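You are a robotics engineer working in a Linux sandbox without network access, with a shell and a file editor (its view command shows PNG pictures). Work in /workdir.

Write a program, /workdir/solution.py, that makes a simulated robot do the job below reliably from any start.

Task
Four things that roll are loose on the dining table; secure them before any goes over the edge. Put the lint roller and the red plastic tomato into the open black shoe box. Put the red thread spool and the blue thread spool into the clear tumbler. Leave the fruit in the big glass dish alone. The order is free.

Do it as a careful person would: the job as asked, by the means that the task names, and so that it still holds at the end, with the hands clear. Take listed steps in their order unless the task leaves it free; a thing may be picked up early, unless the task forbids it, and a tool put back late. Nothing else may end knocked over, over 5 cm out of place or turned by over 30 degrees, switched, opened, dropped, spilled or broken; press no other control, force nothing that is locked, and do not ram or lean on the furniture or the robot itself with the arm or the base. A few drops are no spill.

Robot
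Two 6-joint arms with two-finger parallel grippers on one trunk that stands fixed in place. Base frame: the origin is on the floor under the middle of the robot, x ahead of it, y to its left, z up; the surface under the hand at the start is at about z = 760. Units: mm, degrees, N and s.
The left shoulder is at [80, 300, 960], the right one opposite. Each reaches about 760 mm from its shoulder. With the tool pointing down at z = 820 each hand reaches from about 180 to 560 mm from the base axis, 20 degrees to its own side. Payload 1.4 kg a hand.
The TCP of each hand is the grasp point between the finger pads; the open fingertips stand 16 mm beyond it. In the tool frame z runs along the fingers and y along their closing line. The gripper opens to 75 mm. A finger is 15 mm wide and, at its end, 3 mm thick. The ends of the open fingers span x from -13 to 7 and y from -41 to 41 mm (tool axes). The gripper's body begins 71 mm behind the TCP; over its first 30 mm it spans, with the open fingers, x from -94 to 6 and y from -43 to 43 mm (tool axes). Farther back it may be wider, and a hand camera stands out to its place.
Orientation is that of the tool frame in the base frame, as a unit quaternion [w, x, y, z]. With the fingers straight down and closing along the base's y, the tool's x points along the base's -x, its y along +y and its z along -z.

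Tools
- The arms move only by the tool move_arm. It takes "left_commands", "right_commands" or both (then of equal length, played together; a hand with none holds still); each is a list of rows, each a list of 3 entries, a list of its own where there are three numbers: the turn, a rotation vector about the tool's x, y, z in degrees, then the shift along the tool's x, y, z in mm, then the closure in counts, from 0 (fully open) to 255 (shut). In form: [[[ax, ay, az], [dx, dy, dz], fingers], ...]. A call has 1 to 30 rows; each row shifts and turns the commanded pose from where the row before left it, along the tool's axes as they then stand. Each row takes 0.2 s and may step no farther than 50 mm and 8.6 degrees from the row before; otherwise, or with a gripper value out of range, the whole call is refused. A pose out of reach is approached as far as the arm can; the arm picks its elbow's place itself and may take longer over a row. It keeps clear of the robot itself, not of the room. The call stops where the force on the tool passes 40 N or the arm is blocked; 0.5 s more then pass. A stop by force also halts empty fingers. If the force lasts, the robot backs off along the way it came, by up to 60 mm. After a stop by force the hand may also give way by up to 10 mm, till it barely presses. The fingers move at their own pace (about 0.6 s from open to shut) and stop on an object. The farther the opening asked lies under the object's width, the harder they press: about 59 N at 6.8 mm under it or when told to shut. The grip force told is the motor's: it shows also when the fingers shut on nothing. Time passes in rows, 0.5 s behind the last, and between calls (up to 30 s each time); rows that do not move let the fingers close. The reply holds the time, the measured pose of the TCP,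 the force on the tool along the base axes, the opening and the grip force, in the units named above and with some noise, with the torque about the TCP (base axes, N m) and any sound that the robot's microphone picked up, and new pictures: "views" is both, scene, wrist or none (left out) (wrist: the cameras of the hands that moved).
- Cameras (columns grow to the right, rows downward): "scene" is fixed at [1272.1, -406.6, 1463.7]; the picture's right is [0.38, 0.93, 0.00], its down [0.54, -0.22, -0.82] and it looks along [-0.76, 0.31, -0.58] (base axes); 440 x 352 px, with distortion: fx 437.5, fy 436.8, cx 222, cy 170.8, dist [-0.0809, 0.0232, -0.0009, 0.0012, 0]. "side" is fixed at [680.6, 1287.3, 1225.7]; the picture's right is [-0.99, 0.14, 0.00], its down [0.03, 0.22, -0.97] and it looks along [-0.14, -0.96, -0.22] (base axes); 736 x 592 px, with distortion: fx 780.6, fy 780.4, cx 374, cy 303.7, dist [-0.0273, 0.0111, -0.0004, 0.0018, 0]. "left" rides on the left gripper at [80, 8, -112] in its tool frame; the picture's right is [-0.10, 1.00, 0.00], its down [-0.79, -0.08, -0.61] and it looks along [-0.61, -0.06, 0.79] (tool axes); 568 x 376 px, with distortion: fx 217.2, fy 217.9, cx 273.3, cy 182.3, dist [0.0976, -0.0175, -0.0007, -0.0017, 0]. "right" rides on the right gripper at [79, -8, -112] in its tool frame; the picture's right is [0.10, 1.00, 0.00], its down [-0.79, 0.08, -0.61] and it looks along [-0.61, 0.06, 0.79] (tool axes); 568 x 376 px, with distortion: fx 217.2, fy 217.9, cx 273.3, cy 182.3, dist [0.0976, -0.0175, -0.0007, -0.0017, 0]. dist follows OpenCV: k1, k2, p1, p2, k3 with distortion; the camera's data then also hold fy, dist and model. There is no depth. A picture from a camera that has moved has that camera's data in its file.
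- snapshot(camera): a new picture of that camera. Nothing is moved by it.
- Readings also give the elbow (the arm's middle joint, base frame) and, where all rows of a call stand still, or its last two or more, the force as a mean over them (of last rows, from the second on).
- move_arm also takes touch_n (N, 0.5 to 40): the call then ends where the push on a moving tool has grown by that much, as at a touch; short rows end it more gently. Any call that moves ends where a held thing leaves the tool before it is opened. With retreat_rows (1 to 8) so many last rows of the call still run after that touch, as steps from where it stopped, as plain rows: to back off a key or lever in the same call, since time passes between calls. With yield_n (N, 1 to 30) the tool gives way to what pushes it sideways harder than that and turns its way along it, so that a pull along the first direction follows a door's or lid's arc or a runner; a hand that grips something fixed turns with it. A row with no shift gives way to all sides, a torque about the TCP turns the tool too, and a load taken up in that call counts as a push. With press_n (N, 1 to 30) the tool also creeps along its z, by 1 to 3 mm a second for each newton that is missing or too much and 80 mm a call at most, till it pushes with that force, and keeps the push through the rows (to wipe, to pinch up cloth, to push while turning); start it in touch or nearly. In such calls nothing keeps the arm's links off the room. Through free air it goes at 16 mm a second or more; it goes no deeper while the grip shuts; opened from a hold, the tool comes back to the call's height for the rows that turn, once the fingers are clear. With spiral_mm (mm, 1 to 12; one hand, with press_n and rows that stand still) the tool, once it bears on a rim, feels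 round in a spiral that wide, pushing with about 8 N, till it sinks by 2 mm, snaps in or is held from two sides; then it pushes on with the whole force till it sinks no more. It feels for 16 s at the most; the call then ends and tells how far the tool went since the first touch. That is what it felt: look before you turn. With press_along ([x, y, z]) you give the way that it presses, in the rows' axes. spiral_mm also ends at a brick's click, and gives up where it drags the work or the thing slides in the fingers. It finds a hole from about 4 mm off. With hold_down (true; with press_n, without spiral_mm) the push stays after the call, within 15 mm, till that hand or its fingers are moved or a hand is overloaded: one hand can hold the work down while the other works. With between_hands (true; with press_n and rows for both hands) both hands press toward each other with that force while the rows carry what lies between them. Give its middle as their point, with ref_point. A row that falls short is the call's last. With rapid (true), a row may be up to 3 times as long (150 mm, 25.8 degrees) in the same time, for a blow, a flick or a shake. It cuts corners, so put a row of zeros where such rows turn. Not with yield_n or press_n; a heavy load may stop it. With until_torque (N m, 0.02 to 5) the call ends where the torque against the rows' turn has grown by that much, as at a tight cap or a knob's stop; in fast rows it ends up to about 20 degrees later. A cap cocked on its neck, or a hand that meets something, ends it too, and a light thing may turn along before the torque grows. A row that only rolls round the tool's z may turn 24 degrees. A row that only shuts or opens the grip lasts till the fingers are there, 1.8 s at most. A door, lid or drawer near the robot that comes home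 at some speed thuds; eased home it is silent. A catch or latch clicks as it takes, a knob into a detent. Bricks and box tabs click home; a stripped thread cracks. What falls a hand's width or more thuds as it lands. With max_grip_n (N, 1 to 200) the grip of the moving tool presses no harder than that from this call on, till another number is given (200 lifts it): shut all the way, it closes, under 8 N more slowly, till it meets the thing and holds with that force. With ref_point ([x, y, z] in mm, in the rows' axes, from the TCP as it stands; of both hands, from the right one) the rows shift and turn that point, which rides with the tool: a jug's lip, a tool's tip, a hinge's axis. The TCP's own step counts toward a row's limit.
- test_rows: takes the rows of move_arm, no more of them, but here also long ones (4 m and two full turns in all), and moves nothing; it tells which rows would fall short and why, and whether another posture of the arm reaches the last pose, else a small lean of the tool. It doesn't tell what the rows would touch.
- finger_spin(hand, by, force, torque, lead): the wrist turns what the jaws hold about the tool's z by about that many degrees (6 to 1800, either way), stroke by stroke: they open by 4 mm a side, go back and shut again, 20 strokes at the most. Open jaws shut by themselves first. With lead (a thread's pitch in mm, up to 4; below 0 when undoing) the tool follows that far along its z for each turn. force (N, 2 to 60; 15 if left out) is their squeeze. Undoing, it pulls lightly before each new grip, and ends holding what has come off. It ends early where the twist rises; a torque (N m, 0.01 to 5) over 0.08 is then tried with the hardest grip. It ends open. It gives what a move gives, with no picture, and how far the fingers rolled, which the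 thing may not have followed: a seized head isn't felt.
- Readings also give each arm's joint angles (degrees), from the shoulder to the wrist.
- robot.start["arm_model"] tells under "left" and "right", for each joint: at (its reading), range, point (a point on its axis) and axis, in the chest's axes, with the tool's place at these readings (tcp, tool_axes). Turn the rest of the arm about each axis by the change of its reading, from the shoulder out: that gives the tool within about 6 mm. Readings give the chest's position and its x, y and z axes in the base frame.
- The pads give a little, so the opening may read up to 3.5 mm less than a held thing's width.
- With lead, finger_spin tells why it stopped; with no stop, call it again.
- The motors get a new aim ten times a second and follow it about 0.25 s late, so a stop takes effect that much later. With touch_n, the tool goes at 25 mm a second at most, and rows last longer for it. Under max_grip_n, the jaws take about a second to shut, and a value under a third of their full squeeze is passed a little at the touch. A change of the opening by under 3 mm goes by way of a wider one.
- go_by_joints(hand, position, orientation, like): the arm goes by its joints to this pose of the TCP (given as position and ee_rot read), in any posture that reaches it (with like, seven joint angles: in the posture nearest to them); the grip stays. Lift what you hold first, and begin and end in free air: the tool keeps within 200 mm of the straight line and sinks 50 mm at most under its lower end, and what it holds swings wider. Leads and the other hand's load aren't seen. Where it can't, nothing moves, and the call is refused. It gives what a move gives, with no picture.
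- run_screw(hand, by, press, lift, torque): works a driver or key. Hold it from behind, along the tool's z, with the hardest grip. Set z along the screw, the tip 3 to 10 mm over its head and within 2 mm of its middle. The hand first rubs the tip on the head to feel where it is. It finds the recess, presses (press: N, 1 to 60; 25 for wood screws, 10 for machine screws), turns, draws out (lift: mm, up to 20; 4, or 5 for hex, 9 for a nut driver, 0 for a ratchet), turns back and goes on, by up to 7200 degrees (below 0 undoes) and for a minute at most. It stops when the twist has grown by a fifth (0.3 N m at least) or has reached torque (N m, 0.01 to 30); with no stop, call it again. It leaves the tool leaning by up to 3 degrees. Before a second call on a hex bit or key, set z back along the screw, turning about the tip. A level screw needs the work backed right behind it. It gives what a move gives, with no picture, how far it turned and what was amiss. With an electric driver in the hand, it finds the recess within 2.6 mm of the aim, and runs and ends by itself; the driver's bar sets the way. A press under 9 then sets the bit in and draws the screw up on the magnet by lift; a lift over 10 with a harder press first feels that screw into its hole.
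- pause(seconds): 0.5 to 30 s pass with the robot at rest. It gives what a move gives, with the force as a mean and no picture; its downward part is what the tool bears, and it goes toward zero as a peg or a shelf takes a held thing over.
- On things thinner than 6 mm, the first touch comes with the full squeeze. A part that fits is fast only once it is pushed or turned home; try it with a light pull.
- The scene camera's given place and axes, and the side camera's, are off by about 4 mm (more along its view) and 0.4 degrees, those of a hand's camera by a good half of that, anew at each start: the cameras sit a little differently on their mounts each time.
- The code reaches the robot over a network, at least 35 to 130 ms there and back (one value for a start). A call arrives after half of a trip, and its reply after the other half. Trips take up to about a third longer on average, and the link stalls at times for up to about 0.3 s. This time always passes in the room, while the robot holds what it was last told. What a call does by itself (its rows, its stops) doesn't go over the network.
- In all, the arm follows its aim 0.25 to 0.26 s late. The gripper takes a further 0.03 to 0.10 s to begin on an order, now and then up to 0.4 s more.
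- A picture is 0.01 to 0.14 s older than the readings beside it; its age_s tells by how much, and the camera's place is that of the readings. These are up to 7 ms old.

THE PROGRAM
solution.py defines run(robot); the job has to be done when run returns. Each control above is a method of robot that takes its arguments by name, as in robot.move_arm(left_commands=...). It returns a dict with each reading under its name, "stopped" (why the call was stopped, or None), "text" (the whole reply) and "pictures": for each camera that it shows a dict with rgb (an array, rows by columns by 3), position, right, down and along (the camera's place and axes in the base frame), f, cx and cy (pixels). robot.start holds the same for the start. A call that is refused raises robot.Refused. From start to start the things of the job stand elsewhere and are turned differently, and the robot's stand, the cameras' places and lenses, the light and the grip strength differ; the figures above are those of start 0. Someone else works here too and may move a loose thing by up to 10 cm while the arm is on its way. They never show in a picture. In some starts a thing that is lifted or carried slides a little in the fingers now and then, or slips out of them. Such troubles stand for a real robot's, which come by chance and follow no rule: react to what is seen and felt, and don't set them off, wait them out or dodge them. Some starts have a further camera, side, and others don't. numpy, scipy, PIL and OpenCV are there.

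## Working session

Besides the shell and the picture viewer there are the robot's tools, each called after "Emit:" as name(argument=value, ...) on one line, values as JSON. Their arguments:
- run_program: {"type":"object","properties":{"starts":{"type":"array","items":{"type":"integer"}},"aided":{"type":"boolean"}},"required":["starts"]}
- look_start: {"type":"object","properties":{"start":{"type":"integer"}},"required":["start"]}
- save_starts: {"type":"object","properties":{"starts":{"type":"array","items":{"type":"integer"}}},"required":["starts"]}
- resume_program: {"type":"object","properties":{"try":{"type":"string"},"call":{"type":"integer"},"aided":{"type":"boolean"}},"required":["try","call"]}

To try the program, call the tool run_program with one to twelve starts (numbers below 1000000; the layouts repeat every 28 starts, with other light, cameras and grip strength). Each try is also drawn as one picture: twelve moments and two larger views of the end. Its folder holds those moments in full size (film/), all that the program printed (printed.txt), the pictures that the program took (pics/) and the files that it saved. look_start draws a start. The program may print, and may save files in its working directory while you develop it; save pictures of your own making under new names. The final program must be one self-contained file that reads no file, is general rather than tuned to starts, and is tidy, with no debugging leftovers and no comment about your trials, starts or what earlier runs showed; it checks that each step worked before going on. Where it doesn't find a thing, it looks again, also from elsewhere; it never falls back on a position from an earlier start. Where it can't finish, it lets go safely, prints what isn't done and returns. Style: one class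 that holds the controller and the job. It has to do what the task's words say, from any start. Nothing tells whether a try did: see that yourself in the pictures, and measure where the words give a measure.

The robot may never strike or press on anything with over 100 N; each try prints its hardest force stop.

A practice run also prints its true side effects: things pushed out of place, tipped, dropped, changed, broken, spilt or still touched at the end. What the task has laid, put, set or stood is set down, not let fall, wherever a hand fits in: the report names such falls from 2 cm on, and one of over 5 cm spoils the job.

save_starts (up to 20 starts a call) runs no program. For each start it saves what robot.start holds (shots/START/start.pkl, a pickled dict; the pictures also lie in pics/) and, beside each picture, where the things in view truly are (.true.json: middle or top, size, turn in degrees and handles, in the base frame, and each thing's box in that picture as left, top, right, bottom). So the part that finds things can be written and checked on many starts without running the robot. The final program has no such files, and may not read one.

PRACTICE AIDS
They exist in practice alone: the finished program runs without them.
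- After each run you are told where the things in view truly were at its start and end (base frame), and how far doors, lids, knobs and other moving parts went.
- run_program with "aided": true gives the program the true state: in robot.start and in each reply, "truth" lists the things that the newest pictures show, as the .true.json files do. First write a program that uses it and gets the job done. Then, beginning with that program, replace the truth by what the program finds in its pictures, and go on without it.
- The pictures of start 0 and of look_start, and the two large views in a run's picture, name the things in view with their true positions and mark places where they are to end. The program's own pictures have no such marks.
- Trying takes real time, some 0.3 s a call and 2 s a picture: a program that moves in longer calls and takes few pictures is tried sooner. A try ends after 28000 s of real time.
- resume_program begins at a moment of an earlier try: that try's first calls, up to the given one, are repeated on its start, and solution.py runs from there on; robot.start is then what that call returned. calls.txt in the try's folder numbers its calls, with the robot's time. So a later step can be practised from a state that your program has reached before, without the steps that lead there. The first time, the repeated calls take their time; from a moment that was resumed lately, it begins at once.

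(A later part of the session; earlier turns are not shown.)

```bash
cd /workdir; cat src/a_head.py
```

```text
"""Put the lint roller and the tomato into the shoe box and both spools into the tumbler.

Things are found by fitting their outlines to the pictures. One Kalman filter holds their
places together with the errors of the cameras and of the arms' joint readings. Grasps, places
and paths are searched against a sphere model of the arm, and every step is checked by sight
or by the grip before the next one. Units are mm and degrees; a pose is a 4 x 4 matrix.
"""
from functools import partial
from types import SimpleNamespace

import cv2
import numpy as np
from scipy.spatial.transform import Rotation

TABLE = 760.0
HOME_OF = {"lint roller": "shoe box", "tomato": "shoe box",
           "red spool": "tumbler", "blue spool": "tumbler"}
THINGS = ("shoe box", "tumbler", *HOME_OF)
WORK_AREA = np.array([[300.0, -540.0], [900.0, 580.0]])
BOX = np.array([155.5, 95.5, 116.0])
TUMBLER_RADIUS, TUMBLER_HEIGHT = 38.2, 91.5
TOMATO_RADIUS = 33.5
FLOOR = {"shoe box": 2.0, "tumbler": 11.5}

SHOULDER = {"left": np.array([60.0, 300.0, 960.0]), "right": np.array([60.0, -300.0, 960.0])}
SHOULDER_OFFSET, ELBOW_STRAIGHT = 20.0, 13.76
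LINKS = np.array([264.0, 252.3, 73.8])
WRIST_TO_TCP = np.array([43.6, 0.0, 166.6])
JOINT_RANGE = np.array([[-100, -60, 36, -84, -80, -112], [100, 105, 160, 84, 80, 112]], float)
JOINT_LAG = np.array([0.23, 0.8, 0.45, 0.33, 0.3, 0.26])
STRAIGHTEST_ELBOW = 31.0
FULL_OPENING = 75.0
OTHER = {"left": "right", "right": "left"}
PARKED = {"left": np.array([22.0, 0, 92, 72, 0, 0]), "right": np.array([-8.0, 0, 92, 72, 0, 0])}
FAST, CARRY, SLOW = 40.0, 30.0, 14.0
GOOD_COST, WORST_COST = 12.0, 60.0
MOST_TRIES, MOST_STEPS = 12, 60

# Standard deviations: joint offsets that last, those that come and go, and camera mounts.
OFFSET_SD = np.array([0.8, 0.8, 1.0, 2.0, 2.0, 3.0])
PLAY_SD = np.array([0.15, 0.25, 0.3, 0.4, 0.4, 0.4])
MOUNT_SD = {"scene": [4, 4, 7, 0.4, 0.4, 0.4], "left": [1.5, 1.5, 2, 0.3, 0.3, 0.3],
            "right": [1.5, 1.5, 2, 0.3, 0.3, 0.3]}

UNKNOWN_SD = np.array([40, 40, 1.5, 0.5, 0.5, 25])
LOOSE_SD = np.array([30, 30, 12, 20, 20, 25])

X_AXIS, Y_AXIS, Z_AXIS = np.eye(3)
DARK, STEP, RED, BLUE, LINE = range(5)


def unit(v):
    return v / np.maximum(np.linalg.norm(v, axis=-1, keepdims=True), 1e-9)


def dot(a, b):
    return np.einsum("...i,...i->...", a, b)


def turn(axis, degrees):
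    """Poses that only turn about the axis with that number."""
    angle = np.radians(degrees)
    i, j = (axis + 1) % 3, (axis + 2) % 3
    pose = np.tile(np.eye(4), np.shape(angle) + (1, 1))
    pose[..., i, i] = pose[..., j, j] = np.cos(angle)
    pose[..., j, i] = np.sin(angle)
    pose[..., i, j] = -pose[..., j, i]
    return pose


def shift(offset):
    pose = np.tile(np.eye(4), np.shape(offset)[:-1] + (1, 1))
    pose[..., :3, 3] = offset
    return pose


def inverse(pose):
    return np.linalg.inv(pose)


def origin(pose):
    return pose[..., :3, 3]


def apply(pose, points):
    return points @ np.swapaxes(pose[..., :3, :3], -1, -2) + pose[..., None, :3, 3]


def nudge(pose, twist):
    """The pose shifted by twist[:3] and turned about its own origin by twist[3:]."""
    rotation = Rotation.from_rotvec(twist[..., 3:].reshape(-1, 3), degrees=True).as_matrix()
    result = shift(origin(pose) + twist[..., :3])
    result[..., :3, :3] = rotation.reshape(twist.shape[:-1] + (3, 3)) @ pose[..., :3, :3]
    return result


def difference(pose, start):
    """The twist that nudges start to pose."""
    rotation = pose[..., :3, :3] @ np.swapaxes(start[..., :3, :3], -1, -2)
    vector = Rotation.from_matrix(rotation.reshape(-1, 3, 3)).as_rotvec(degrees=True)
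    return np.concatenate([origin(pose) - origin(start), vector.reshape(rotation.shape[:-1])], -1)


FINGERS_DOWN = turn(1, 180.0)


def forward(hand, q):
    """The tool's pose, and the places of elbow, wrist pitch joint and wrist, at joints q."""
    slope = 90 - np.cumsum(q[..., 1:4], -1) + [0, ELBOW_STRAIGHT, 0]
    out = SHOULDER_OFFSET + np.cumsum(LINKS * np.cos(np.radians(slope)), -1)
    up = np.cumsum(LINKS * np.sin(np.radians(slope)), -1)
    base = shift(SHOULDER[hand]) @ turn(2, q[..., 0])
    joints = np.stack([out, 0 * out, up], -1)
    wrist = base @ shift(joints[..., 2, :]) @ turn(1, -90 - slope[..., 2]) @ turn(0, q[..., 4])
    return wrist @ FINGERS_DOWN @ turn(2, q[..., 5]) @ shift(WRIST_TO_TCP), apply(base, joints)


def joints_for(hand, tool):
    """Joints for a tool pose; out of reach, the elbow's angle goes on falling below straight."""
    wrist = origin(tool @ shift(-WRIST_TO_TCP)) - SHOULDER[hand]
    heading = np.degrees(np.arctan2(wrist[..., 1], wrist[..., 0]))
    local = turn(2, -heading) @ tool
    slope = np.arctan2(local[..., 0, 2], -local[..., 2, 2]) - np.pi / 2
    lean = np.degrees(np.arcsin(np.clip(local[..., 1, 2], -1, 1)))
    out = np.hypot(wrist[..., 0], wrist[..., 1]) - SHOULDER_OFFSET - LINKS[2] * np.cos(slope)
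    up = wrist[..., 2] - LINKS[2] * np.sin(slope)
    cosine = (out ** 2 + up ** 2 - LINKS[0] ** 2 - LINKS[1] ** 2) / (2 * LINKS[0] * LINKS[1])
    bend = np.arccos(np.clip(cosine, -1, 1))
    raised = np.arctan2(up, out) + np.arctan2(LINKS[1] * np.sin(bend),
                                              LINKS[0] + LINKS[1] * np.cos(bend))
    shoulder, slope = 90 - np.degrees(raised), np.degrees(slope)
    elbow = np.degrees(bend) + ELBOW_STRAIGHT
    roll = FINGERS_DOWN @ turn(0, -lean) @ turn(1, 90 + slope) @ local
    return np.stack([heading, shoulder, elbow - 100 * np.maximum(cosine - 1, 0),
                     90 - slope - shoulder - elbow, lean,
                     np.degrees(np.arctan2(roll[..., 1, 0], roll[..., 0, 0]))], -1)


def edge(points, tangent, outward, kind, faces=0.0, also_faces=0.0):
    """Rows for a sharp edge that shows while both given normals face the eye."""
    columns = [points, tangent, outward, faces, also_faces, kind]
    return np.stack([np.broadcast_to(c, points.shape) for c in columns], 1)


def straight_edge(start, end, count, *rest):
    fractions = (np.arange(count)[:, None] + 0.5) / count
    return edge(start + fractions * (end - start), unit(end - start), *rest)


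def circle(count):
    angle = 2 * np.pi * np.arange(count) / count
    return np.stack([np.cos(angle), np.sin(angle), 0 * angle], 1)


def round_edge(z, radius, count, *rest):
    return edge(circle(count) * radius + z * Z_AXIS, np.cross(Z_AXIS, circle(count)), *rest)


def flank(start, end, count, kind):
    """Rows of z, radius, slope and kind along a turned surface between two (z, radius) pairs."""
    span = np.subtract(end, start)
    return [[*(start + span * (i + 0.5) / count), span[1] / span[0], kind] for i in range(count)]


def box_outline():
    edges = []
    for side in range(4):
        out = turn(2, 90.0 * side)[:3, 0]
        along, top = np.cross(Z_AXIS, out), BOX[2] * Z_AXIS
        first, last = (out - along) * BOX, (out + along) * BOX
        count = 12 if side % 2 else 8
        edges += [straight_edge(first + top - out, last + top - out, count, Z_AXIS, DARK, out),
                  straight_edge(first + top, last + top, count, Z_AXIS, DARK, -out),
                  straight_edge(first, last, count, -Z_AXIS, DARK, out),
                  straight_edge(first, first + top, 5, -along, DARK, out, along),
                  straight_edge(last, last + top, 5, along, DARK, out, -along)]
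    return SimpleNamespace(edges=np.vstack(edges), flanks=[], blur=0.004)


def tumbler_outline():
    rim = round_edge(TUMBLER_HEIGHT, TUMBLER_RADIUS, 40, circle(40), LINE)
    return SimpleNamespace(edges=rim, flanks=[], blur=0.008)


def spool_outline(colour):
    edges = []
    for end in (1, -1):
        axis = end * Z_AXIS
        edges += [round_edge(17.5 * end, 13.8, 14, axis, DARK, circle(14), axis),
                  round_edge(16.0 * end, 12.4, 14, axis, colour, circle(14), -axis),
                  round_edge(21.5 * end, 3.0, 5, circle(5), DARK, axis)]
    return SimpleNamespace(edges=np.vstack(edges), blur=0.02,
                           flanks=flank((-14, 12.4), (11, 12.4), 7, colour))


def roller_outline():
    edges = []
    for end in (1, -1):
        axis = end * Z_AXIS
        edges += [round_edge(51 + 50 * end, 25, 18, axis, STEP, circle(18)),
                  round_edge(51 + 56 * end, 19.5, 10, circle(10), DARK, axis, -circle(10))]
    flanks = (flank((4, 25), (98, 25), 9, STEP) + flank((-60, 11), (-14, 9), 4, DARK)
              + flank((-98, 10.5), (-60, 11), 4, DARK) + flank((-108, 5), (-101, 10), 2, DARK))
    return SimpleNamespace(edges=np.vstack(edges), flanks=flanks, blur=0.012)


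def finger_outline(opening):
    inner = np.array([[-1, -0.4, 13], [-8.4, -0.2, 8], [-16, 0, 0.5], [-25.4, 0, -13], [-30, 0, -21]])
    outer = np.array([[8, 2.4, 4], [8, 3.9, -6], [8, 6.5, -18], [8, 10.6, -28], [8, 16.2, -41]])
    edges = []
    for side in (1, -1):
        for line, outward in ((inner, -side * Y_AXIS), (outer, side * Y_AXIS)):
            line = (line + Y_AXIS * opening / 2) * [1, side, 1]
            edges += [straight_edge(a, b, 2, outward, DARK) for a, b in zip(line, line[1:])]
        tip = np.array([[6, side * (opening / 2 + 1.2), 13.6]] * 4)
        edges.append(edge(tip, Y_AXIS, Z_AXIS, DARK))
    return SimpleNamespace(edges=np.vstack(edges), flanks=[], blur=0.003)


OUTLINES = {"shoe box": box_outline(), "tumbler": tumbler_outline(),
            "lint roller": roller_outline(), "tomato": SimpleNamespace(blur=0.03),
            "red spool": spool_outline(RED), "blue spool": spool_outline(BLUE)}


def outline_from(shape, eye, stride):
    """Points of a shape's outline for each eye, with outward normals, kinds and visibility."""
    eye = eye[:, None].astype(np.float32)
    if shape is OUTLINES["tomato"]:
        across = unit(np.cross(eye, [0.6, 0.8, 0.01]))
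        ring = circle(32)[:, :1] * across + circle(32)[:, 1:2] * unit(np.cross(eye, across))
        sine = np.minimum(TOMATO_RADIUS / np.linalg.norm(eye, axis=-1, keepdims=True), 1)
        normal = ring * np.sqrt(1 - sine ** 2) + unit(eye) * sine
        return normal * TOMATO_RADIUS, normal, np.full(32, RED), np.ones(normal.shape[:2], bool)
    edges = shape.edges[::stride].astype(np.float32)
    point, tangent, outward, faces, also_faces, kind = edges.swapaxes(0, 1)
    sight = eye - point
    normal = unit(np.cross(tangent, sight))
    normal *= np.sign(dot(normal, outward))[..., None]
    shows = (dot(sight, faces) >= 0) & (dot(sight, also_faces) >= 0)
    parts = [(point + 0 * sight, normal, kind[:, 0], shows)]
    for side in (1, -1) if shape.flanks else ():
        z, radius, slope, kind = np.float32(shape.flanks[::stride]).T
        cosine = (radius + slope * (eye[..., 2] - z)) / (np.hypot(eye[..., 0], eye[..., 1]) + 1e-6)
        angle = np.arctan2(eye[..., 1], eye[..., 0]) + side * np.arccos(np.clip(cosine, -1, 1))
        x, y = np.cos(angle), np.sin(angle)
        parts.append((np.stack([x * radius, y * radius, z + 0 * x], -1),
                      unit(np.stack([x, y, 0 * x - slope], -1)), kind, np.abs(cosine) < 1))
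    point, normal, kind, shows = zip(*parts)
    return np.hstack(point), np.hstack(normal), np.hstack(kind).astype(int), np.hstack(shows)


def beads(start, end, count):
    """A row of spheres (x, y, z, radius)."""
    return np.linspace(start, end, count)


BODIES = {"lint roller": np.vstack([beads((0, 0, 16, 25), (0, 0, 86, 25), 5),
                                    beads((0, 0, -98, 11), (0, 0, -12, 11), 7)]),
          "tomato": np.array([[0, 0, 0, TOMATO_RADIUS]]),
          "red spool": beads((0, 0, -9, 14), (0, 0, 9, 14), 3),
          "blue spool": beads((0, 0, -9, 14), (0, 0, 9, 14), 3)}

# How a thing can rest: its turn, the height of its origin, and the headings to be told apart.
UPRIGHT, LYING = np.eye(4), turn(1, 90.0)
SPOOL_RESTS = [(UPRIGHT, 21.5, [0]), (LYING, 14.0, np.arange(0, 180, 15))]
RESTS = {"shoe box": [(UPRIGHT, 0.0, np.arange(0, 180, 4))], "tumbler": [(UPRIGHT, 0.0, [0])],
         "lint roller": [(LYING, 25.0, np.arange(0, 360, 6))], "tomato": [(UPRIGHT, 32.0, [0])],
         "red spool": SPOOL_RESTS, "blue spool": SPOOL_RESTS}

# For the search: its step, how many spots it tries, and the point that shows the thing's colour.
SEARCH = {"shoe box": (14, 400, (0, 0, BOX[2])), "tumbler": (4, 50000, (0, 0, TUMBLER_HEIGHT)),
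          "lint roller": (8, 500, (0, 0, -70)), "tomato": (4, 1500, (0, 0, 0)),
          "red spool": (4, 500, (0, 0, 0)), "blue spool": (4, 500, (0, 0, 0))}
# The merit that a fit needs to confirm a thing, to find it anew, and to make a search needless.
FAIR = dict.fromkeys(THINGS, 0.42)
FOUND = dict.fromkeys(THINGS, 0.6)
SURE = dict.fromkeys(THINGS, 0.72)

# For the grip: the readings that mean a hold, and the openings on the way in and for letting go.
SPOOL_GRIP = SimpleNamespace(least=21, most=33, before=56, after=36)
GRIPS = {"lint roller": SimpleNamespace(least=43, most=54, before=75, after=66),
         "tomato": SimpleNamespace(least=56, most=73.5, before=75, after=75),
         "red spool": SPOOL_GRIP, "blue spool": SPOOL_GRIP}
PAD_CENTRE = np.array([-3.0, 0.0, 3.0])
GRASP_STEP = np.array([20.0, 10, 8, 3, 12, 20, 6])
RELEASE_STEP = np.array([20.0, 10, 10, 18, 14, 10, 20, 20, 6, 15])
MOVE_STEP = np.append(GRASP_STEP, RELEASE_STEP)

FINGER = np.array([[5, 1.5, 13, 2], [-3, 1.5, 12, 2], [5, 2, 3, 2.5], [-11, 2, 3, 2.5],
                   [5, 2.5, -7, 3], [-19, 2.5, -7, 3], [4, 3.5, -18, 4], [-26, 3, -19, 3.5],
                   [2, 6, -30, 6.5], [-17, 5, -30, 5.5], [-33, 4, -31, 4.5], [0, 9, -43, 9],
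                   [-22, 8, -45, 8], [-43, 5, -45, 6], [-2, 12, -57, 12], [-30, 11, -58, 11],
                   [-56, 7, -59, 8], [-76, 7, -68, 8]])
HAND = np.vstack([*(beads((-81, y, -84, 15), (-8, y, -84, 15), 4) for y in (-31, 0, 31)),
                  beads((-44, 0, -112, 31), (-44, 0, -167, 32), 3),
                  beads((0, 0, -121, 9), (60, 0, -121, 9), 5), [[87, 0, -121, 24]]])


def hand_spheres(opening):
    finger = FINGER + [0, opening / 2, 0, 0]
    return np.vstack([finger, finger * [1, -1, 1, 1], HAND])


def crowding(gap):
    """The cost of passing an obstacle at this distance."""
    return 3 * (np.maximum(24 - gap, 0) / 24) ** 2 + 2 * np.maximum(7 - gap, 0)


def strain(q):
    """The cost of joints near or beyond their limits."""
    room = np.minimum(q - JOINT_RANGE[0], JOINT_RANGE[1] - q)
    return (0.4 * (np.maximum(8 - room, 0) / 8) ** 2 + 3 * np.maximum(-room, 0)).sum(-1)


def between(stops, counts):
    """Points on the straight pieces between stops (last axis but one), so many to each piece."""
    weights = [np.eye(len(counts) + 1)[:1]]
    for i, count in enumerate(counts):
        weights.append(np.linspace(*np.eye(len(counts) + 1)[i:i + 2], count + 1)[1:])
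    return np.vstack(weights) @ stops


def hand_blocks(opening):
    """Corners of the convex pieces of the gripper that its own camera sees."""
    finger = np.array([[8, 0, 16], [8, 3, 14], [-6, 0, 13], [-18, 0, -1], [-60, 0, -56],
                       [8, 0, -70], [8, 7, -18]]) + Y_AXIS * opening / 2
    root = np.array([[8, 0, -18], [8, 7, -18], [8, 21, -48], [8, 24, -62], [8, 6, -76],
                     [-60, 0, -70]]) + Y_AXIS * opening / 2
    body = np.array([[x, y, z] for x in (-90, 0) for y in (-42, 42) for z in (-61, -125)])
    return [finger, finger * [1, -1, 1], root, root * [1, -1, 1], body]


class Hitch(Exception):
    """A step did not work out."""
```

```bash
cd /workdir; cat src/b_vision.py
```

```text
class Job:
    """The controller and the job."""

    def __init__(self, robot):
        self.robot = robot
        self.reading = robot.start
        self.random = np.random.default_rng(0)
        self.white = {}
        self.place = {}
        self.last_known = {}
        self.tries = dict.fromkeys(THINGS, 0)
        self.finger_checks = dict.fromkeys(SHOULDER, 0)
        self.way_out = None
        self.leaves = np.zeros((0, 4))
        self.held = None
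        self.seen_by = {name: set() for name in THINGS}
        self.command = {hand: self.read_tool(hand) for hand in SHOULDER}
        self.mount = {hand: inverse(self.command[hand]) @ self.given_pose(robot.start["pictures"][hand])
                      for hand in SHOULDER}
        self.closure = dict.fromkeys(SHOULDER, 0)
        self.opening = dict.fromkeys(SHOULDER, FULL_OPENING)
        spreads = {**{name: np.ones(6) for name in THINGS}, **MOUNT_SD,
                   **{(hand, "offset"): OFFSET_SD for hand in SHOULDER},
                   **{(hand, "play"): PLAY_SD for hand in SHOULDER}}
        self.slot = {key: slice(6 * i, 6 * i + 6) for i, key in enumerate(spreads)}
        self.covariance = np.diag(np.concatenate(list(spreads.values())) ** 2)
        self.state = np.zeros(len(self.covariance))

    # Estimates

    def read_tool(self, hand):
        w, x, y, z = self.reading[hand + "_ee_rot"]
        pose = shift(np.array(self.reading[hand + "_position"], float))
        pose[:3, :3] = Rotation.from_quat([x, y, z, w]).as_matrix()
        return pose

    def joint_error(self, hand, state):
        return state[..., self.slot[hand, "offset"]] + state[..., self.slot[hand, "play"]]

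    def joints(self, hand):
        """The joints as they truly stand."""
        return joints_for(hand, self.read_tool(hand)) + self.joint_error(hand, self.state)

    def tool(self, hand):
        return forward(hand, self.joints(hand))[0]

    def camera(self, view, state):
        pose = view.given @ nudge(np.eye(4), state[..., self.slot[view.name]])
        if view.name in SHOULDER:
            q = joints_for(view.name, view.tool) + self.joint_error(view.name, state)
            pose = forward(view.name, q)[0] @ inverse(view.tool) @ pose
        return pose

    def let_play(self, hand, travel):
        """Forget part of a hand's passing error after it has moved that far."""
        slot, kept = self.slot[hand, "play"], np.exp(-travel / 250)
        self.state[slot] *= kept
        self.covariance[slot] *= kept
        self.covariance[:, slot] *= kept
        self.covariance[slot, slot] += np.diag(PLAY_SD ** 2) * (1 - kept ** 2)

    def put(self, name, pose, spread):
        """Begin a thing's estimate afresh."""
        slot = self.slot[name]
        self.place[name], self.seen_by[name] = pose, set()
        self.covariance[slot] = self.covariance[:, slot] = 0
        self.covariance[slot, slot] = np.diag(np.square(spread))

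    def contains(self, container, pose):
        if container not in self.place:
            return False
        x, y, _ = origin(inverse(self.place[container]) @ pose)
        if container == "tumbler":
            return np.hypot(x, y) < TUMBLER_RADIUS
        return abs(x) < BOX[0] and abs(y) < BOX[1]

    def freedom(self, name, pose):
        """How far a thing that was newly found may be from a plain resting pose."""
        if name in HOME_OF and self.contains(HOME_OF[name], pose):
            return LOOSE_SD if HOME_OF[name] == "tumbler" else LOOSE_SD * [1, 1, 0.5, 0.3, 0.3, 1]
        return UNKNOWN_SD * [1, 1, 2 if name == "tomato" else 1, 1, 1, 1]

    def expect(self, view, name, pose):
        """The prior of a pose as this view shows it, and how it depends on the state."""
        probes = np.eye(len(self.state)) * 0.01
        back = self.camera(view, self.state) @ inverse(self.camera(view, self.state + probes))
        own = probes[:, self.slot[name]] if name in THINGS else np.zeros((len(probes), 6))
        jacobian = difference(back @ nudge(pose, own), pose).T / 0.01
        if name not in THINGS:
            jacobian[:, :self.slot[view.name].start] = jacobian[:, self.slot[view.name].stop:] = 0
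        return SimpleNamespace(pose=pose, jacobian=jacobian,
                               covariance=jacobian @ self.covariance @ jacobian.T)

    def fuse(self, prior, fit):
        gain = self.covariance @ prior.jacobian.T @ np.linalg.inv(fit.before)
        self.state += gain @ fit.change
        self.covariance -= gain @ (fit.before - fit.after) @ gain.T
        for name in self.place:
            self.place[name] = nudge(self.place[name], self.state[self.slot[name]])
        self.state[:6 * len(THINGS)] = 0

    # Pictures

    @staticmethod
    def given_pose(picture):
        pose = shift(np.array(picture["position"], float))
        axes = np.stack([picture["right"], picture["down"], picture["along"]], 1)
        pose[:3, :3] = Rotation.from_matrix(axes).as_matrix()
        return pose

    def view_of(self, name, picture):
        """A picture made ready for measuring: balanced to the table, with the gripper masked."""
        view = SimpleNamespace(name=name, picture=picture, given=self.given_pose(picture),
                               f=picture["f"], free=np.zeros(picture["rgb"].shape[:2], np.uint8))
        view.free[3:-3, 3:-3] = 1
        if name in SHOULDER:
            view.tool = self.read_tool(name)
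        view.pose = self.camera(view, self.state)
        for block in hand_blocks(self.reading[name + "_gripper_width"]) if name in SHOULDER else ():
            pixels = self.project(view, apply(self.tool(name), block))
            cv2.fillConvexPoly(view.free, cv2.convexHull(pixels.astype(np.int32)), 0)
        view.free = cv2.erode(view.free, np.ones((7, 7), np.uint8))
        rgb = cv2.GaussianBlur(picture["rgb"].astype(np.float32), (0, 0), 0.6)
        if name not in self.white:
            spots = self.grid(np.array([[400, -500], [850, 500]]), 10, TABLE)
            colours = self.sample(rgb, self.project(view, spots[self.in_picture(view, spots)]))
            bright = colours[colours.sum(1) >= np.median(colours.sum(1))]
            self.white[name] = np.median(bright, 0) + 1
        r, g, b = np.moveaxis(rgb / self.white[name], -1, 0)
        view.light = (r + g + b) / 3
        view.red = r - g - 0.8 * np.maximum(g - b, 0)
        view.blue = b - r
        view.green = g - r
        view.features = np.dstack([view.light, view.red, view.blue])
        return view

    @staticmethod
    def grid(area, step, z):
        axes = [np.arange(low, high, step) for low, high in area.T]
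        return np.stack(np.meshgrid(*axes, z), -1).reshape(-1, 3).astype(float)

    @staticmethod
    def project(view, points):
        pose, lens = view.pose.astype(np.float32), view.picture
        local = (points.astype(np.float32) - origin(pose)) @ pose[:3, :3]
        depth = np.maximum(local[..., 2], 1.0)
        x, y = local[..., 0] / depth, local[..., 1] / depth
        k1, k2, p1, p2, _ = np.float32(lens["dist"])
        r2 = np.minimum(x * x + y * y, 3 if view.name in SHOULDER else 1.5)
        scale = 1 + r2 * (k1 + k2 * r2) + np.clip(2 * p1 * y + 2 * p2 * x, -0.02, 0.02)
        return np.stack([lens["cx"] + lens["f"] * (x * scale + p2 * r2),
                         lens["cy"] + lens["fy"] * (y * scale + p1 * r2)], -1)

    @staticmethod
    def sample(image, pixels):
        flat = pixels.reshape(-1, 2).astype(np.float32)
        rows = np.resize(flat, (len(flat) // 256 + 1, 256, 2))
        values = cv2.remap(image, rows, None, cv2.INTER_LINEAR, borderMode=cv2.BORDER_REPLICATE)
        values = values.reshape((-1,) + image.shape[2:])[:len(flat)]
        return values.reshape(pixels.shape[:-1] + image.shape[2:])

    def in_picture(self, view, points):
        ahead = (points - origin(view.pose)) @ view.pose[:3, 2] > 20
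        return ahead & (self.sample(view.free, self.project(view, points)) > 0)

    def behind_box(self, eye, points):
        """Whether a wall of the box stands between the eye and the points."""
        hidden = np.zeros((points - eye).shape[:-1], bool)
        if "shoe box" in self.place:
            box = self.place["shoe box"]
            points, eye = (points - origin(box)) @ box[:3, :3], (eye - origin(box)) @ box[:3, :3]
            sight = eye - points + 1e-6
            for axis in (0, 1):
                for wall in (BOX[axis], -BOX[axis]):
                    part = (wall - points[..., axis]) / sight[..., axis]
                    across = points[..., 1 - axis] + part * sight[..., 1 - axis]
                    hidden |= ((part > 0) & (part < 1) & (np.abs(across) < BOX[1 - axis] + 3)
                               & (points[..., 2] + part * sight[..., 2] < BOX[2] + 3))
        return hidden

    @staticmethod
    def behind_spheres(eye, points, spheres):
        length = np.linalg.norm(eye - points, axis=-1)[..., None]
        sight = (eye - points) / length
        offset = spheres[:, :3] - points[..., None, :]
        along = dot(offset, sight[..., None, :])
        miss = dot(offset, offset) - along ** 2
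        return ((miss < spheres[:, 3] ** 2) & (along > 3) & (along < length)).any(-1)

    def body(self, name, pose):
        spheres = np.vstack([BODIES[name], self.leaves]) if name == "tomato" else BODIES[name]
        return np.column_stack([apply(pose, spheres[:, :3]), spheres[:, 3]])

    def arm_spheres(self, hand, q, carried):
        """Centres and radii of the spheres of the forearm and of those that ride with the tool."""
        tool, joints = forward(hand, q)
        mix = np.array([[1, 0, 0], [0.8, 0.2, 0], [0.6, 0.4, 0], [0.4, 0.6, 0], [0.2, 0.8, 0],
                        [0, 1, 0], [0, 0.5, 0.5]])
        centres = np.concatenate([apply(tool, carried[..., :3]), mix @ joints], -2)
        return centres, np.append(carried.reshape((-1,) + carried.shape[-2:])[0, :, 3], [36] * 7)

    def blockers(self, view, name):
        """Spheres of everything else that may hide a thing in this view."""
        spheres = [self.body(other, self.place[other]) + [0, 0, 0, 2] for other in HOME_OF
                   if other in self.place and other != name]
        for hand in SHOULDER:
            if hand != view.name:
                carried = hand_spheres(self.opening[hand])
                centres, radii = self.arm_spheres(hand, self.joints(hand), carried)
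                spheres.append(np.column_stack([centres, radii + 10]))
        if self.held and self.held.name != name:
            pose = self.tool(self.held.hand) @ self.held.pose
            spheres.append(self.body(self.held.name, pose) + [0, 0, 0, 4])
        return np.vstack(spheres)

    def outline(self, view, name, poses, stride=1):
        """World points and normals of an outline at these poses, which show, and their share."""
        eye = origin(view.pose)
        shape = OUTLINES.get(name) or finger_outline(self.reading[view.name + "_gripper_width"])
        local_eye = dot(np.swapaxes(poses[:, :3, :3], 1, 2), (eye - origin(poses))[:, None])
        points, normals, kinds, faces = outline_from(shape, local_eye, stride)
        poses = poses.astype(np.float32)
        points, normals = apply(poses, points), normals @ np.swapaxes(poses[:, :3, :3], 1, 2)
        shows = faces & self.in_picture(view, points) if name in THINGS else faces
        if name in THINGS[1:]:
            shows = shows & ~self.behind_box(eye.astype(np.float32), points)
        return points, normals, kinds, shows, faces

    def edge_strength(self, view, points, steps, kinds, count, gap):
        """Strength of the expected edges, 1 for a clear one, at up to count steps to each side."""
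        start = self.project(view, points)
        stride = self.project(view, points + steps) - start
        offsets = np.arange(-count - gap, count + gap + 1, dtype=np.float32)[:, None]
        profile = self.sample(view.features, start[..., None, :] + offsets * stride[..., None, :])
        light, half = profile[..., 0], (gap + 1) // 2
        size, level = 2 * count + 1, light[..., gap:gap + 2 * count + 1].mean(-1)[..., None] + 0.1
        rise = (profile[..., gap + half:gap + half + size, :]
                - profile[..., gap - half:gap - half + size, :])
        groove = np.minimum(light[..., :size], light[..., -size:]) - light[..., gap:gap + size]
        strengths = [rise[..., 0] / 0.13, np.abs(rise[..., 0]) / 0.09, -rise[..., 1] / 0.16,
                     -rise[..., 2] / 0.14, groove / 0.07]
        return np.choose(kinds[:, None], strengths) / level

    def rate(self, view, name, poses, step):
        """A coarse mark for each pose: how much of its outline has an edge within two steps."""
        marks, stride = [], 3 if len(poses) > 2000 else 1
        for chunk in np.array_split(poses, len(poses) // 1000 + 1):
            points, normals, kinds, shows, faces = self.outline(view, name, chunk, stride)
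            pixel = np.linalg.norm(origin(chunk) - origin(view.pose), axis=-1) / view.f
            steps = normals * np.maximum(step, 1.2 * pixel).astype(np.float32)[:, None, None]
            strength = self.edge_strength(view, points, steps, kinds, 1, 1).max(-1)
            total = (np.clip(strength, 0, 1.5) * shows).sum(1)
            marks.append(total / (0.7 * shows.sum(1) + 0.3 * faces.sum(1)))
        return np.concatenate(marks)

    def fit(self, view, name, prior, pose):
        """Draw an outline from this pose onto the edges of the picture."""
        eye, blockers = origin(view.pose), self.blockers(view, name)
        sight = origin(pose) - eye
        blur = OUTLINES[name].blur if name in THINGS else 0.003
        before = prior.covariance + np.diag([0.4, 0.4, 0.4] + [(60 * blur) ** 2] * 3)
        before[:3, :3] += np.outer(sight, sight) * blur ** 2
        stiffness = np.linalg.inv(before)
        for count in (8, 6, 4, 3, 3):
            points, normals, kinds, shows, faces = self.outline(view, name, pose[None])
            shows = shows[0] & ~self.behind_spheres(eye, points[0], blockers)
            if name == "lint roller":
                roll = self.body(name, pose)[:5] - [0, 0, 0, 2]
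                faces = faces & ~self.behind_spheres(eye, points[0], roll)
                shows &= faces[0]
            if shows.sum() < 8:
                return None
            points, normals, kinds = points[0, shows], normals[0, shows], kinds[shows]
            step = np.maximum(0.6 * np.linalg.norm(points - eye, axis=1) / view.f, 0.6)
            strength = self.edge_strength(view, points, normals * step[:, None], kinds, count, 4)
            window = np.exp(-0.5 * (np.arange(-count, count + 1) / count) ** 2)
            peak = np.clip(np.argmax(strength * window, 1), 1, 2 * count - 1)
            left, top, right = (strength[np.arange(len(peak)), peak + i] for i in (-1, 0, 1))
            fine = np.clip(0.5 * (left - right) / np.minimum(left - 2 * top + right, -1e-6), -1, 1)
            offset = (peak - count + fine) * step
            tolerance = step + 25 * blur
            jacobian = np.hstack([normals, np.radians(np.cross(points - origin(pose), normals))])
            pull, move = stiffness @ difference(pose, prior.pose), np.zeros(6)
            for _ in range(4):
                miss = (offset - jacobian @ move) / tolerance
                weight = np.clip(top - 0.2, 0, 1) / (1 + (2 * miss / count) ** 2) ** 2
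                weighted = jacobian.T * weight / tolerance ** 2
                after = np.linalg.inv(weighted @ jacobian + stiffness)
                move = after @ (weighted @ offset - pull)
            pose = nudge(pose, move)
        change = difference(pose, prior.pose)
        found = np.clip(top, 0, 1) * np.exp(-0.5 * (miss / 1.2) ** 2)
        return SimpleNamespace(pose=pose, change=change, before=before, after=after,
                               quality=found.mean(), share=shows.sum() / faces.sum(),
                               surprise=change @ stiffness @ change)

    @staticmethod
    def merit(fit):
        return fit.quality * fit.share ** 0.3 - 0.004 * fit.surprise if fit else 0.0

    def leaders(self, view, name, poses, step, count):
        """The best rated of these poses that differ from each other."""
        for keep in (1500, 300) if len(poses) > 2000 else (300,):
            poses = poses[np.argsort(-self.rate(view, name, poses, step))[:keep]]
        chosen = []
        while len(poses) and len(chosen) < count:
            chosen.append(poses[0])
            apart = difference(poses, poses[0])
            poses = poses[np.linalg.norm(apart * [1, 1, 1, 0.5, 0.5, 0.5], axis=1) > 3 * step]
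        return chosen

    def track(self, view, name, prior):
        """The best fit of a thing about where it is expected."""
        twists = self.random.multivariate_normal(np.zeros(6), 1.5 * prior.covariance, 400)
        starts = [prior.pose] + self.leaders(view, name, nudge(prior.pose, twists), 2.5, 3)
        return max((self.fit(view, name, prior, pose) for pose in starts), key=self.merit)

    @staticmethod
    def colour_cue(view, name):
        """A picture that is high where the thing may be, and the least value worth trying."""
        size = max(3, int(36 * view.f / abs(view.pose[2, 3] - TABLE)) | 1)
        level, near = view.light + 0.1, np.ones((5, 5), np.uint8)
        if name == "shoe box":
            return cv2.blur(-view.blue / level, (3 * size, 3 * size)), 0.05
        if name == "tumbler":
            return level, 0.0
        if name == "lint roller":
            around = cv2.morphologyEx(level, cv2.MORPH_CLOSE, np.ones((size, size), np.uint8))
            return cv2.dilate(1 - level / around, near), 0.15
        colour = view.blue if name == "blue spool" else view.red
        return cv2.dilate(colour / level, near), 0.5 if name == "tomato" else 0.2

    def candidates(self, view, name):
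        """Resting poses within the area at which the picture has the thing's colour."""
        cue, least = self.colour_cue(view, name)
        step, count, telling_point = SEARCH[name]
        poses = []
        for rest, height, headings in RESTS[name]:
            spots = self.grid(WORK_AREA, step, TABLE + height)
            probes = spots + apply(rest, np.array([telling_point])) * Z_AXIS
            value = self.sample(cue, self.project(view, probes)) * self.in_picture(view, probes)
            order = np.argsort(-value)[:count]
            turns = turn(2, np.array(headings, float)) @ rest @ shift(-np.array(telling_point))
            poses.append((shift(probes[order[value[order] > least]])[:, None] @ turns))
        if HOME_OF.get(name) == "tumbler" and "tumbler" in self.place:
            twists = self.random.uniform([-20, -20, 24, -100, -100, 0], [20, 20, 80, 100, 100, 0],
                                         (6000, 6))
            inside = nudge(self.place["tumbler"], twists)
            poses.append(inside[self.sample(cue, self.project(view, origin(inside))) > least])
        return np.vstack([group.reshape(-1, 4, 4) for group in poses]), step / 2

    def search(self, view, name):
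        """The best fit of a thing anywhere in the area, and the resting pose that it came from."""
        poses, step = self.candidates(view, name)
        best, start = None, None
        for pose in self.leaders(view, name, poses, step, 10) if len(poses) else ():
            prior = self.expect(view, name, pose)
            own = self.slot[name]
            prior.jacobian[:, own] = 0
            prior.covariance = (prior.jacobian @ self.covariance @ prior.jacobian.T
                                + np.diag(self.freedom(name, pose) ** 2))
            fit = self.fit(view, name, prior, pose)
            if self.merit(fit) > self.merit(best):
                best, start = fit, pose
        return best, start

    def observe(self, view, name, doubted):
        """Measure a thing in a view, and if its place is doubted, look for it. Gives the fit."""
        fit = None
        if name in self.place:
            prior = self.expect(view, name, self.place[name])
            fit = self.track(view, name, prior)
        if doubted and self.merit(fit) < SURE[name]:
            found, start = self.search(view, name)
            if self.merit(found) > max(FOUND[name], self.merit(fit) + 0.08):
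                fit = self.fit(view, name, prior, found.pose) if name in self.place else None
                if not fit or fit.surprise > 16 or fit.quality < found.quality - 0.1:
                    self.put(name, start, self.freedom(name, start))
                    prior = self.expect(view, name, start)
                    fit = self.fit(view, name, prior, found.pose)
        if self.merit(fit) < FAIR[name] or fit.surprise > 25:
            return None
        self.fuse(prior, fit)
        self.seen_by[name].add(view.name)
        view.pose = self.camera(view, self.state)
        if name == "tomato" and view.name in SHOULDER and fit.share > 0.8:
            self.observe_leaves(view)
        return fit

    def observe_fingers(self, view):
        """Calibrate a hand's camera against the fingers that it sees."""
        prior = self.expect(view, "fingers", self.tool(view.name))
        fit = self.track(view, "fingers", prior)
        if self.merit(fit) > 0.5:
            self.fuse(prior, fit)
            view.pose = self.camera(view, self.state)

    def observe_held(self, view):
        """Measure how the held thing sits in the fingers."""
        held, tool = self.held, self.tool(self.held.hand)
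        axes = np.kron(np.eye(2), tool[:3, :3])
        for spread in ([4, 1, 4, 2, 6, 2], [12, 1.5, 12, 3, 20, 3]):
            prior = SimpleNamespace(pose=tool @ held.pose,
                                    covariance=axes @ np.diag(np.square(spread)) @ axes.T)
            fit = self.track(view, held.name, prior)
            if self.merit(fit) > FAIR[held.name]:
                held.pose = inverse(tool) @ fit.pose
                return

    def observe_leaves(self, view):
        """Model the tomato's leaves as small spheres, from the green around it."""
        centre = origin(self.place["tomato"])
        spots = np.vstack([circle(24) * radius for radius in (44, 58, 72)]) + centre + 12 * Z_AXIS
        green = cv2.blur(np.float32(view.green > 0.06 * view.light + 0.01), (5, 5))
        green *= view.blue < view.green + 0.05
        leaf = (self.sample(green, self.project(view, spots)) > 0.4) & self.in_picture(view, spots)
        spots = apply(inverse(self.place["tomato"]), spots[leaf])
        self.leaves = np.column_stack([spots, np.full(len(spots), 6.0)])
```

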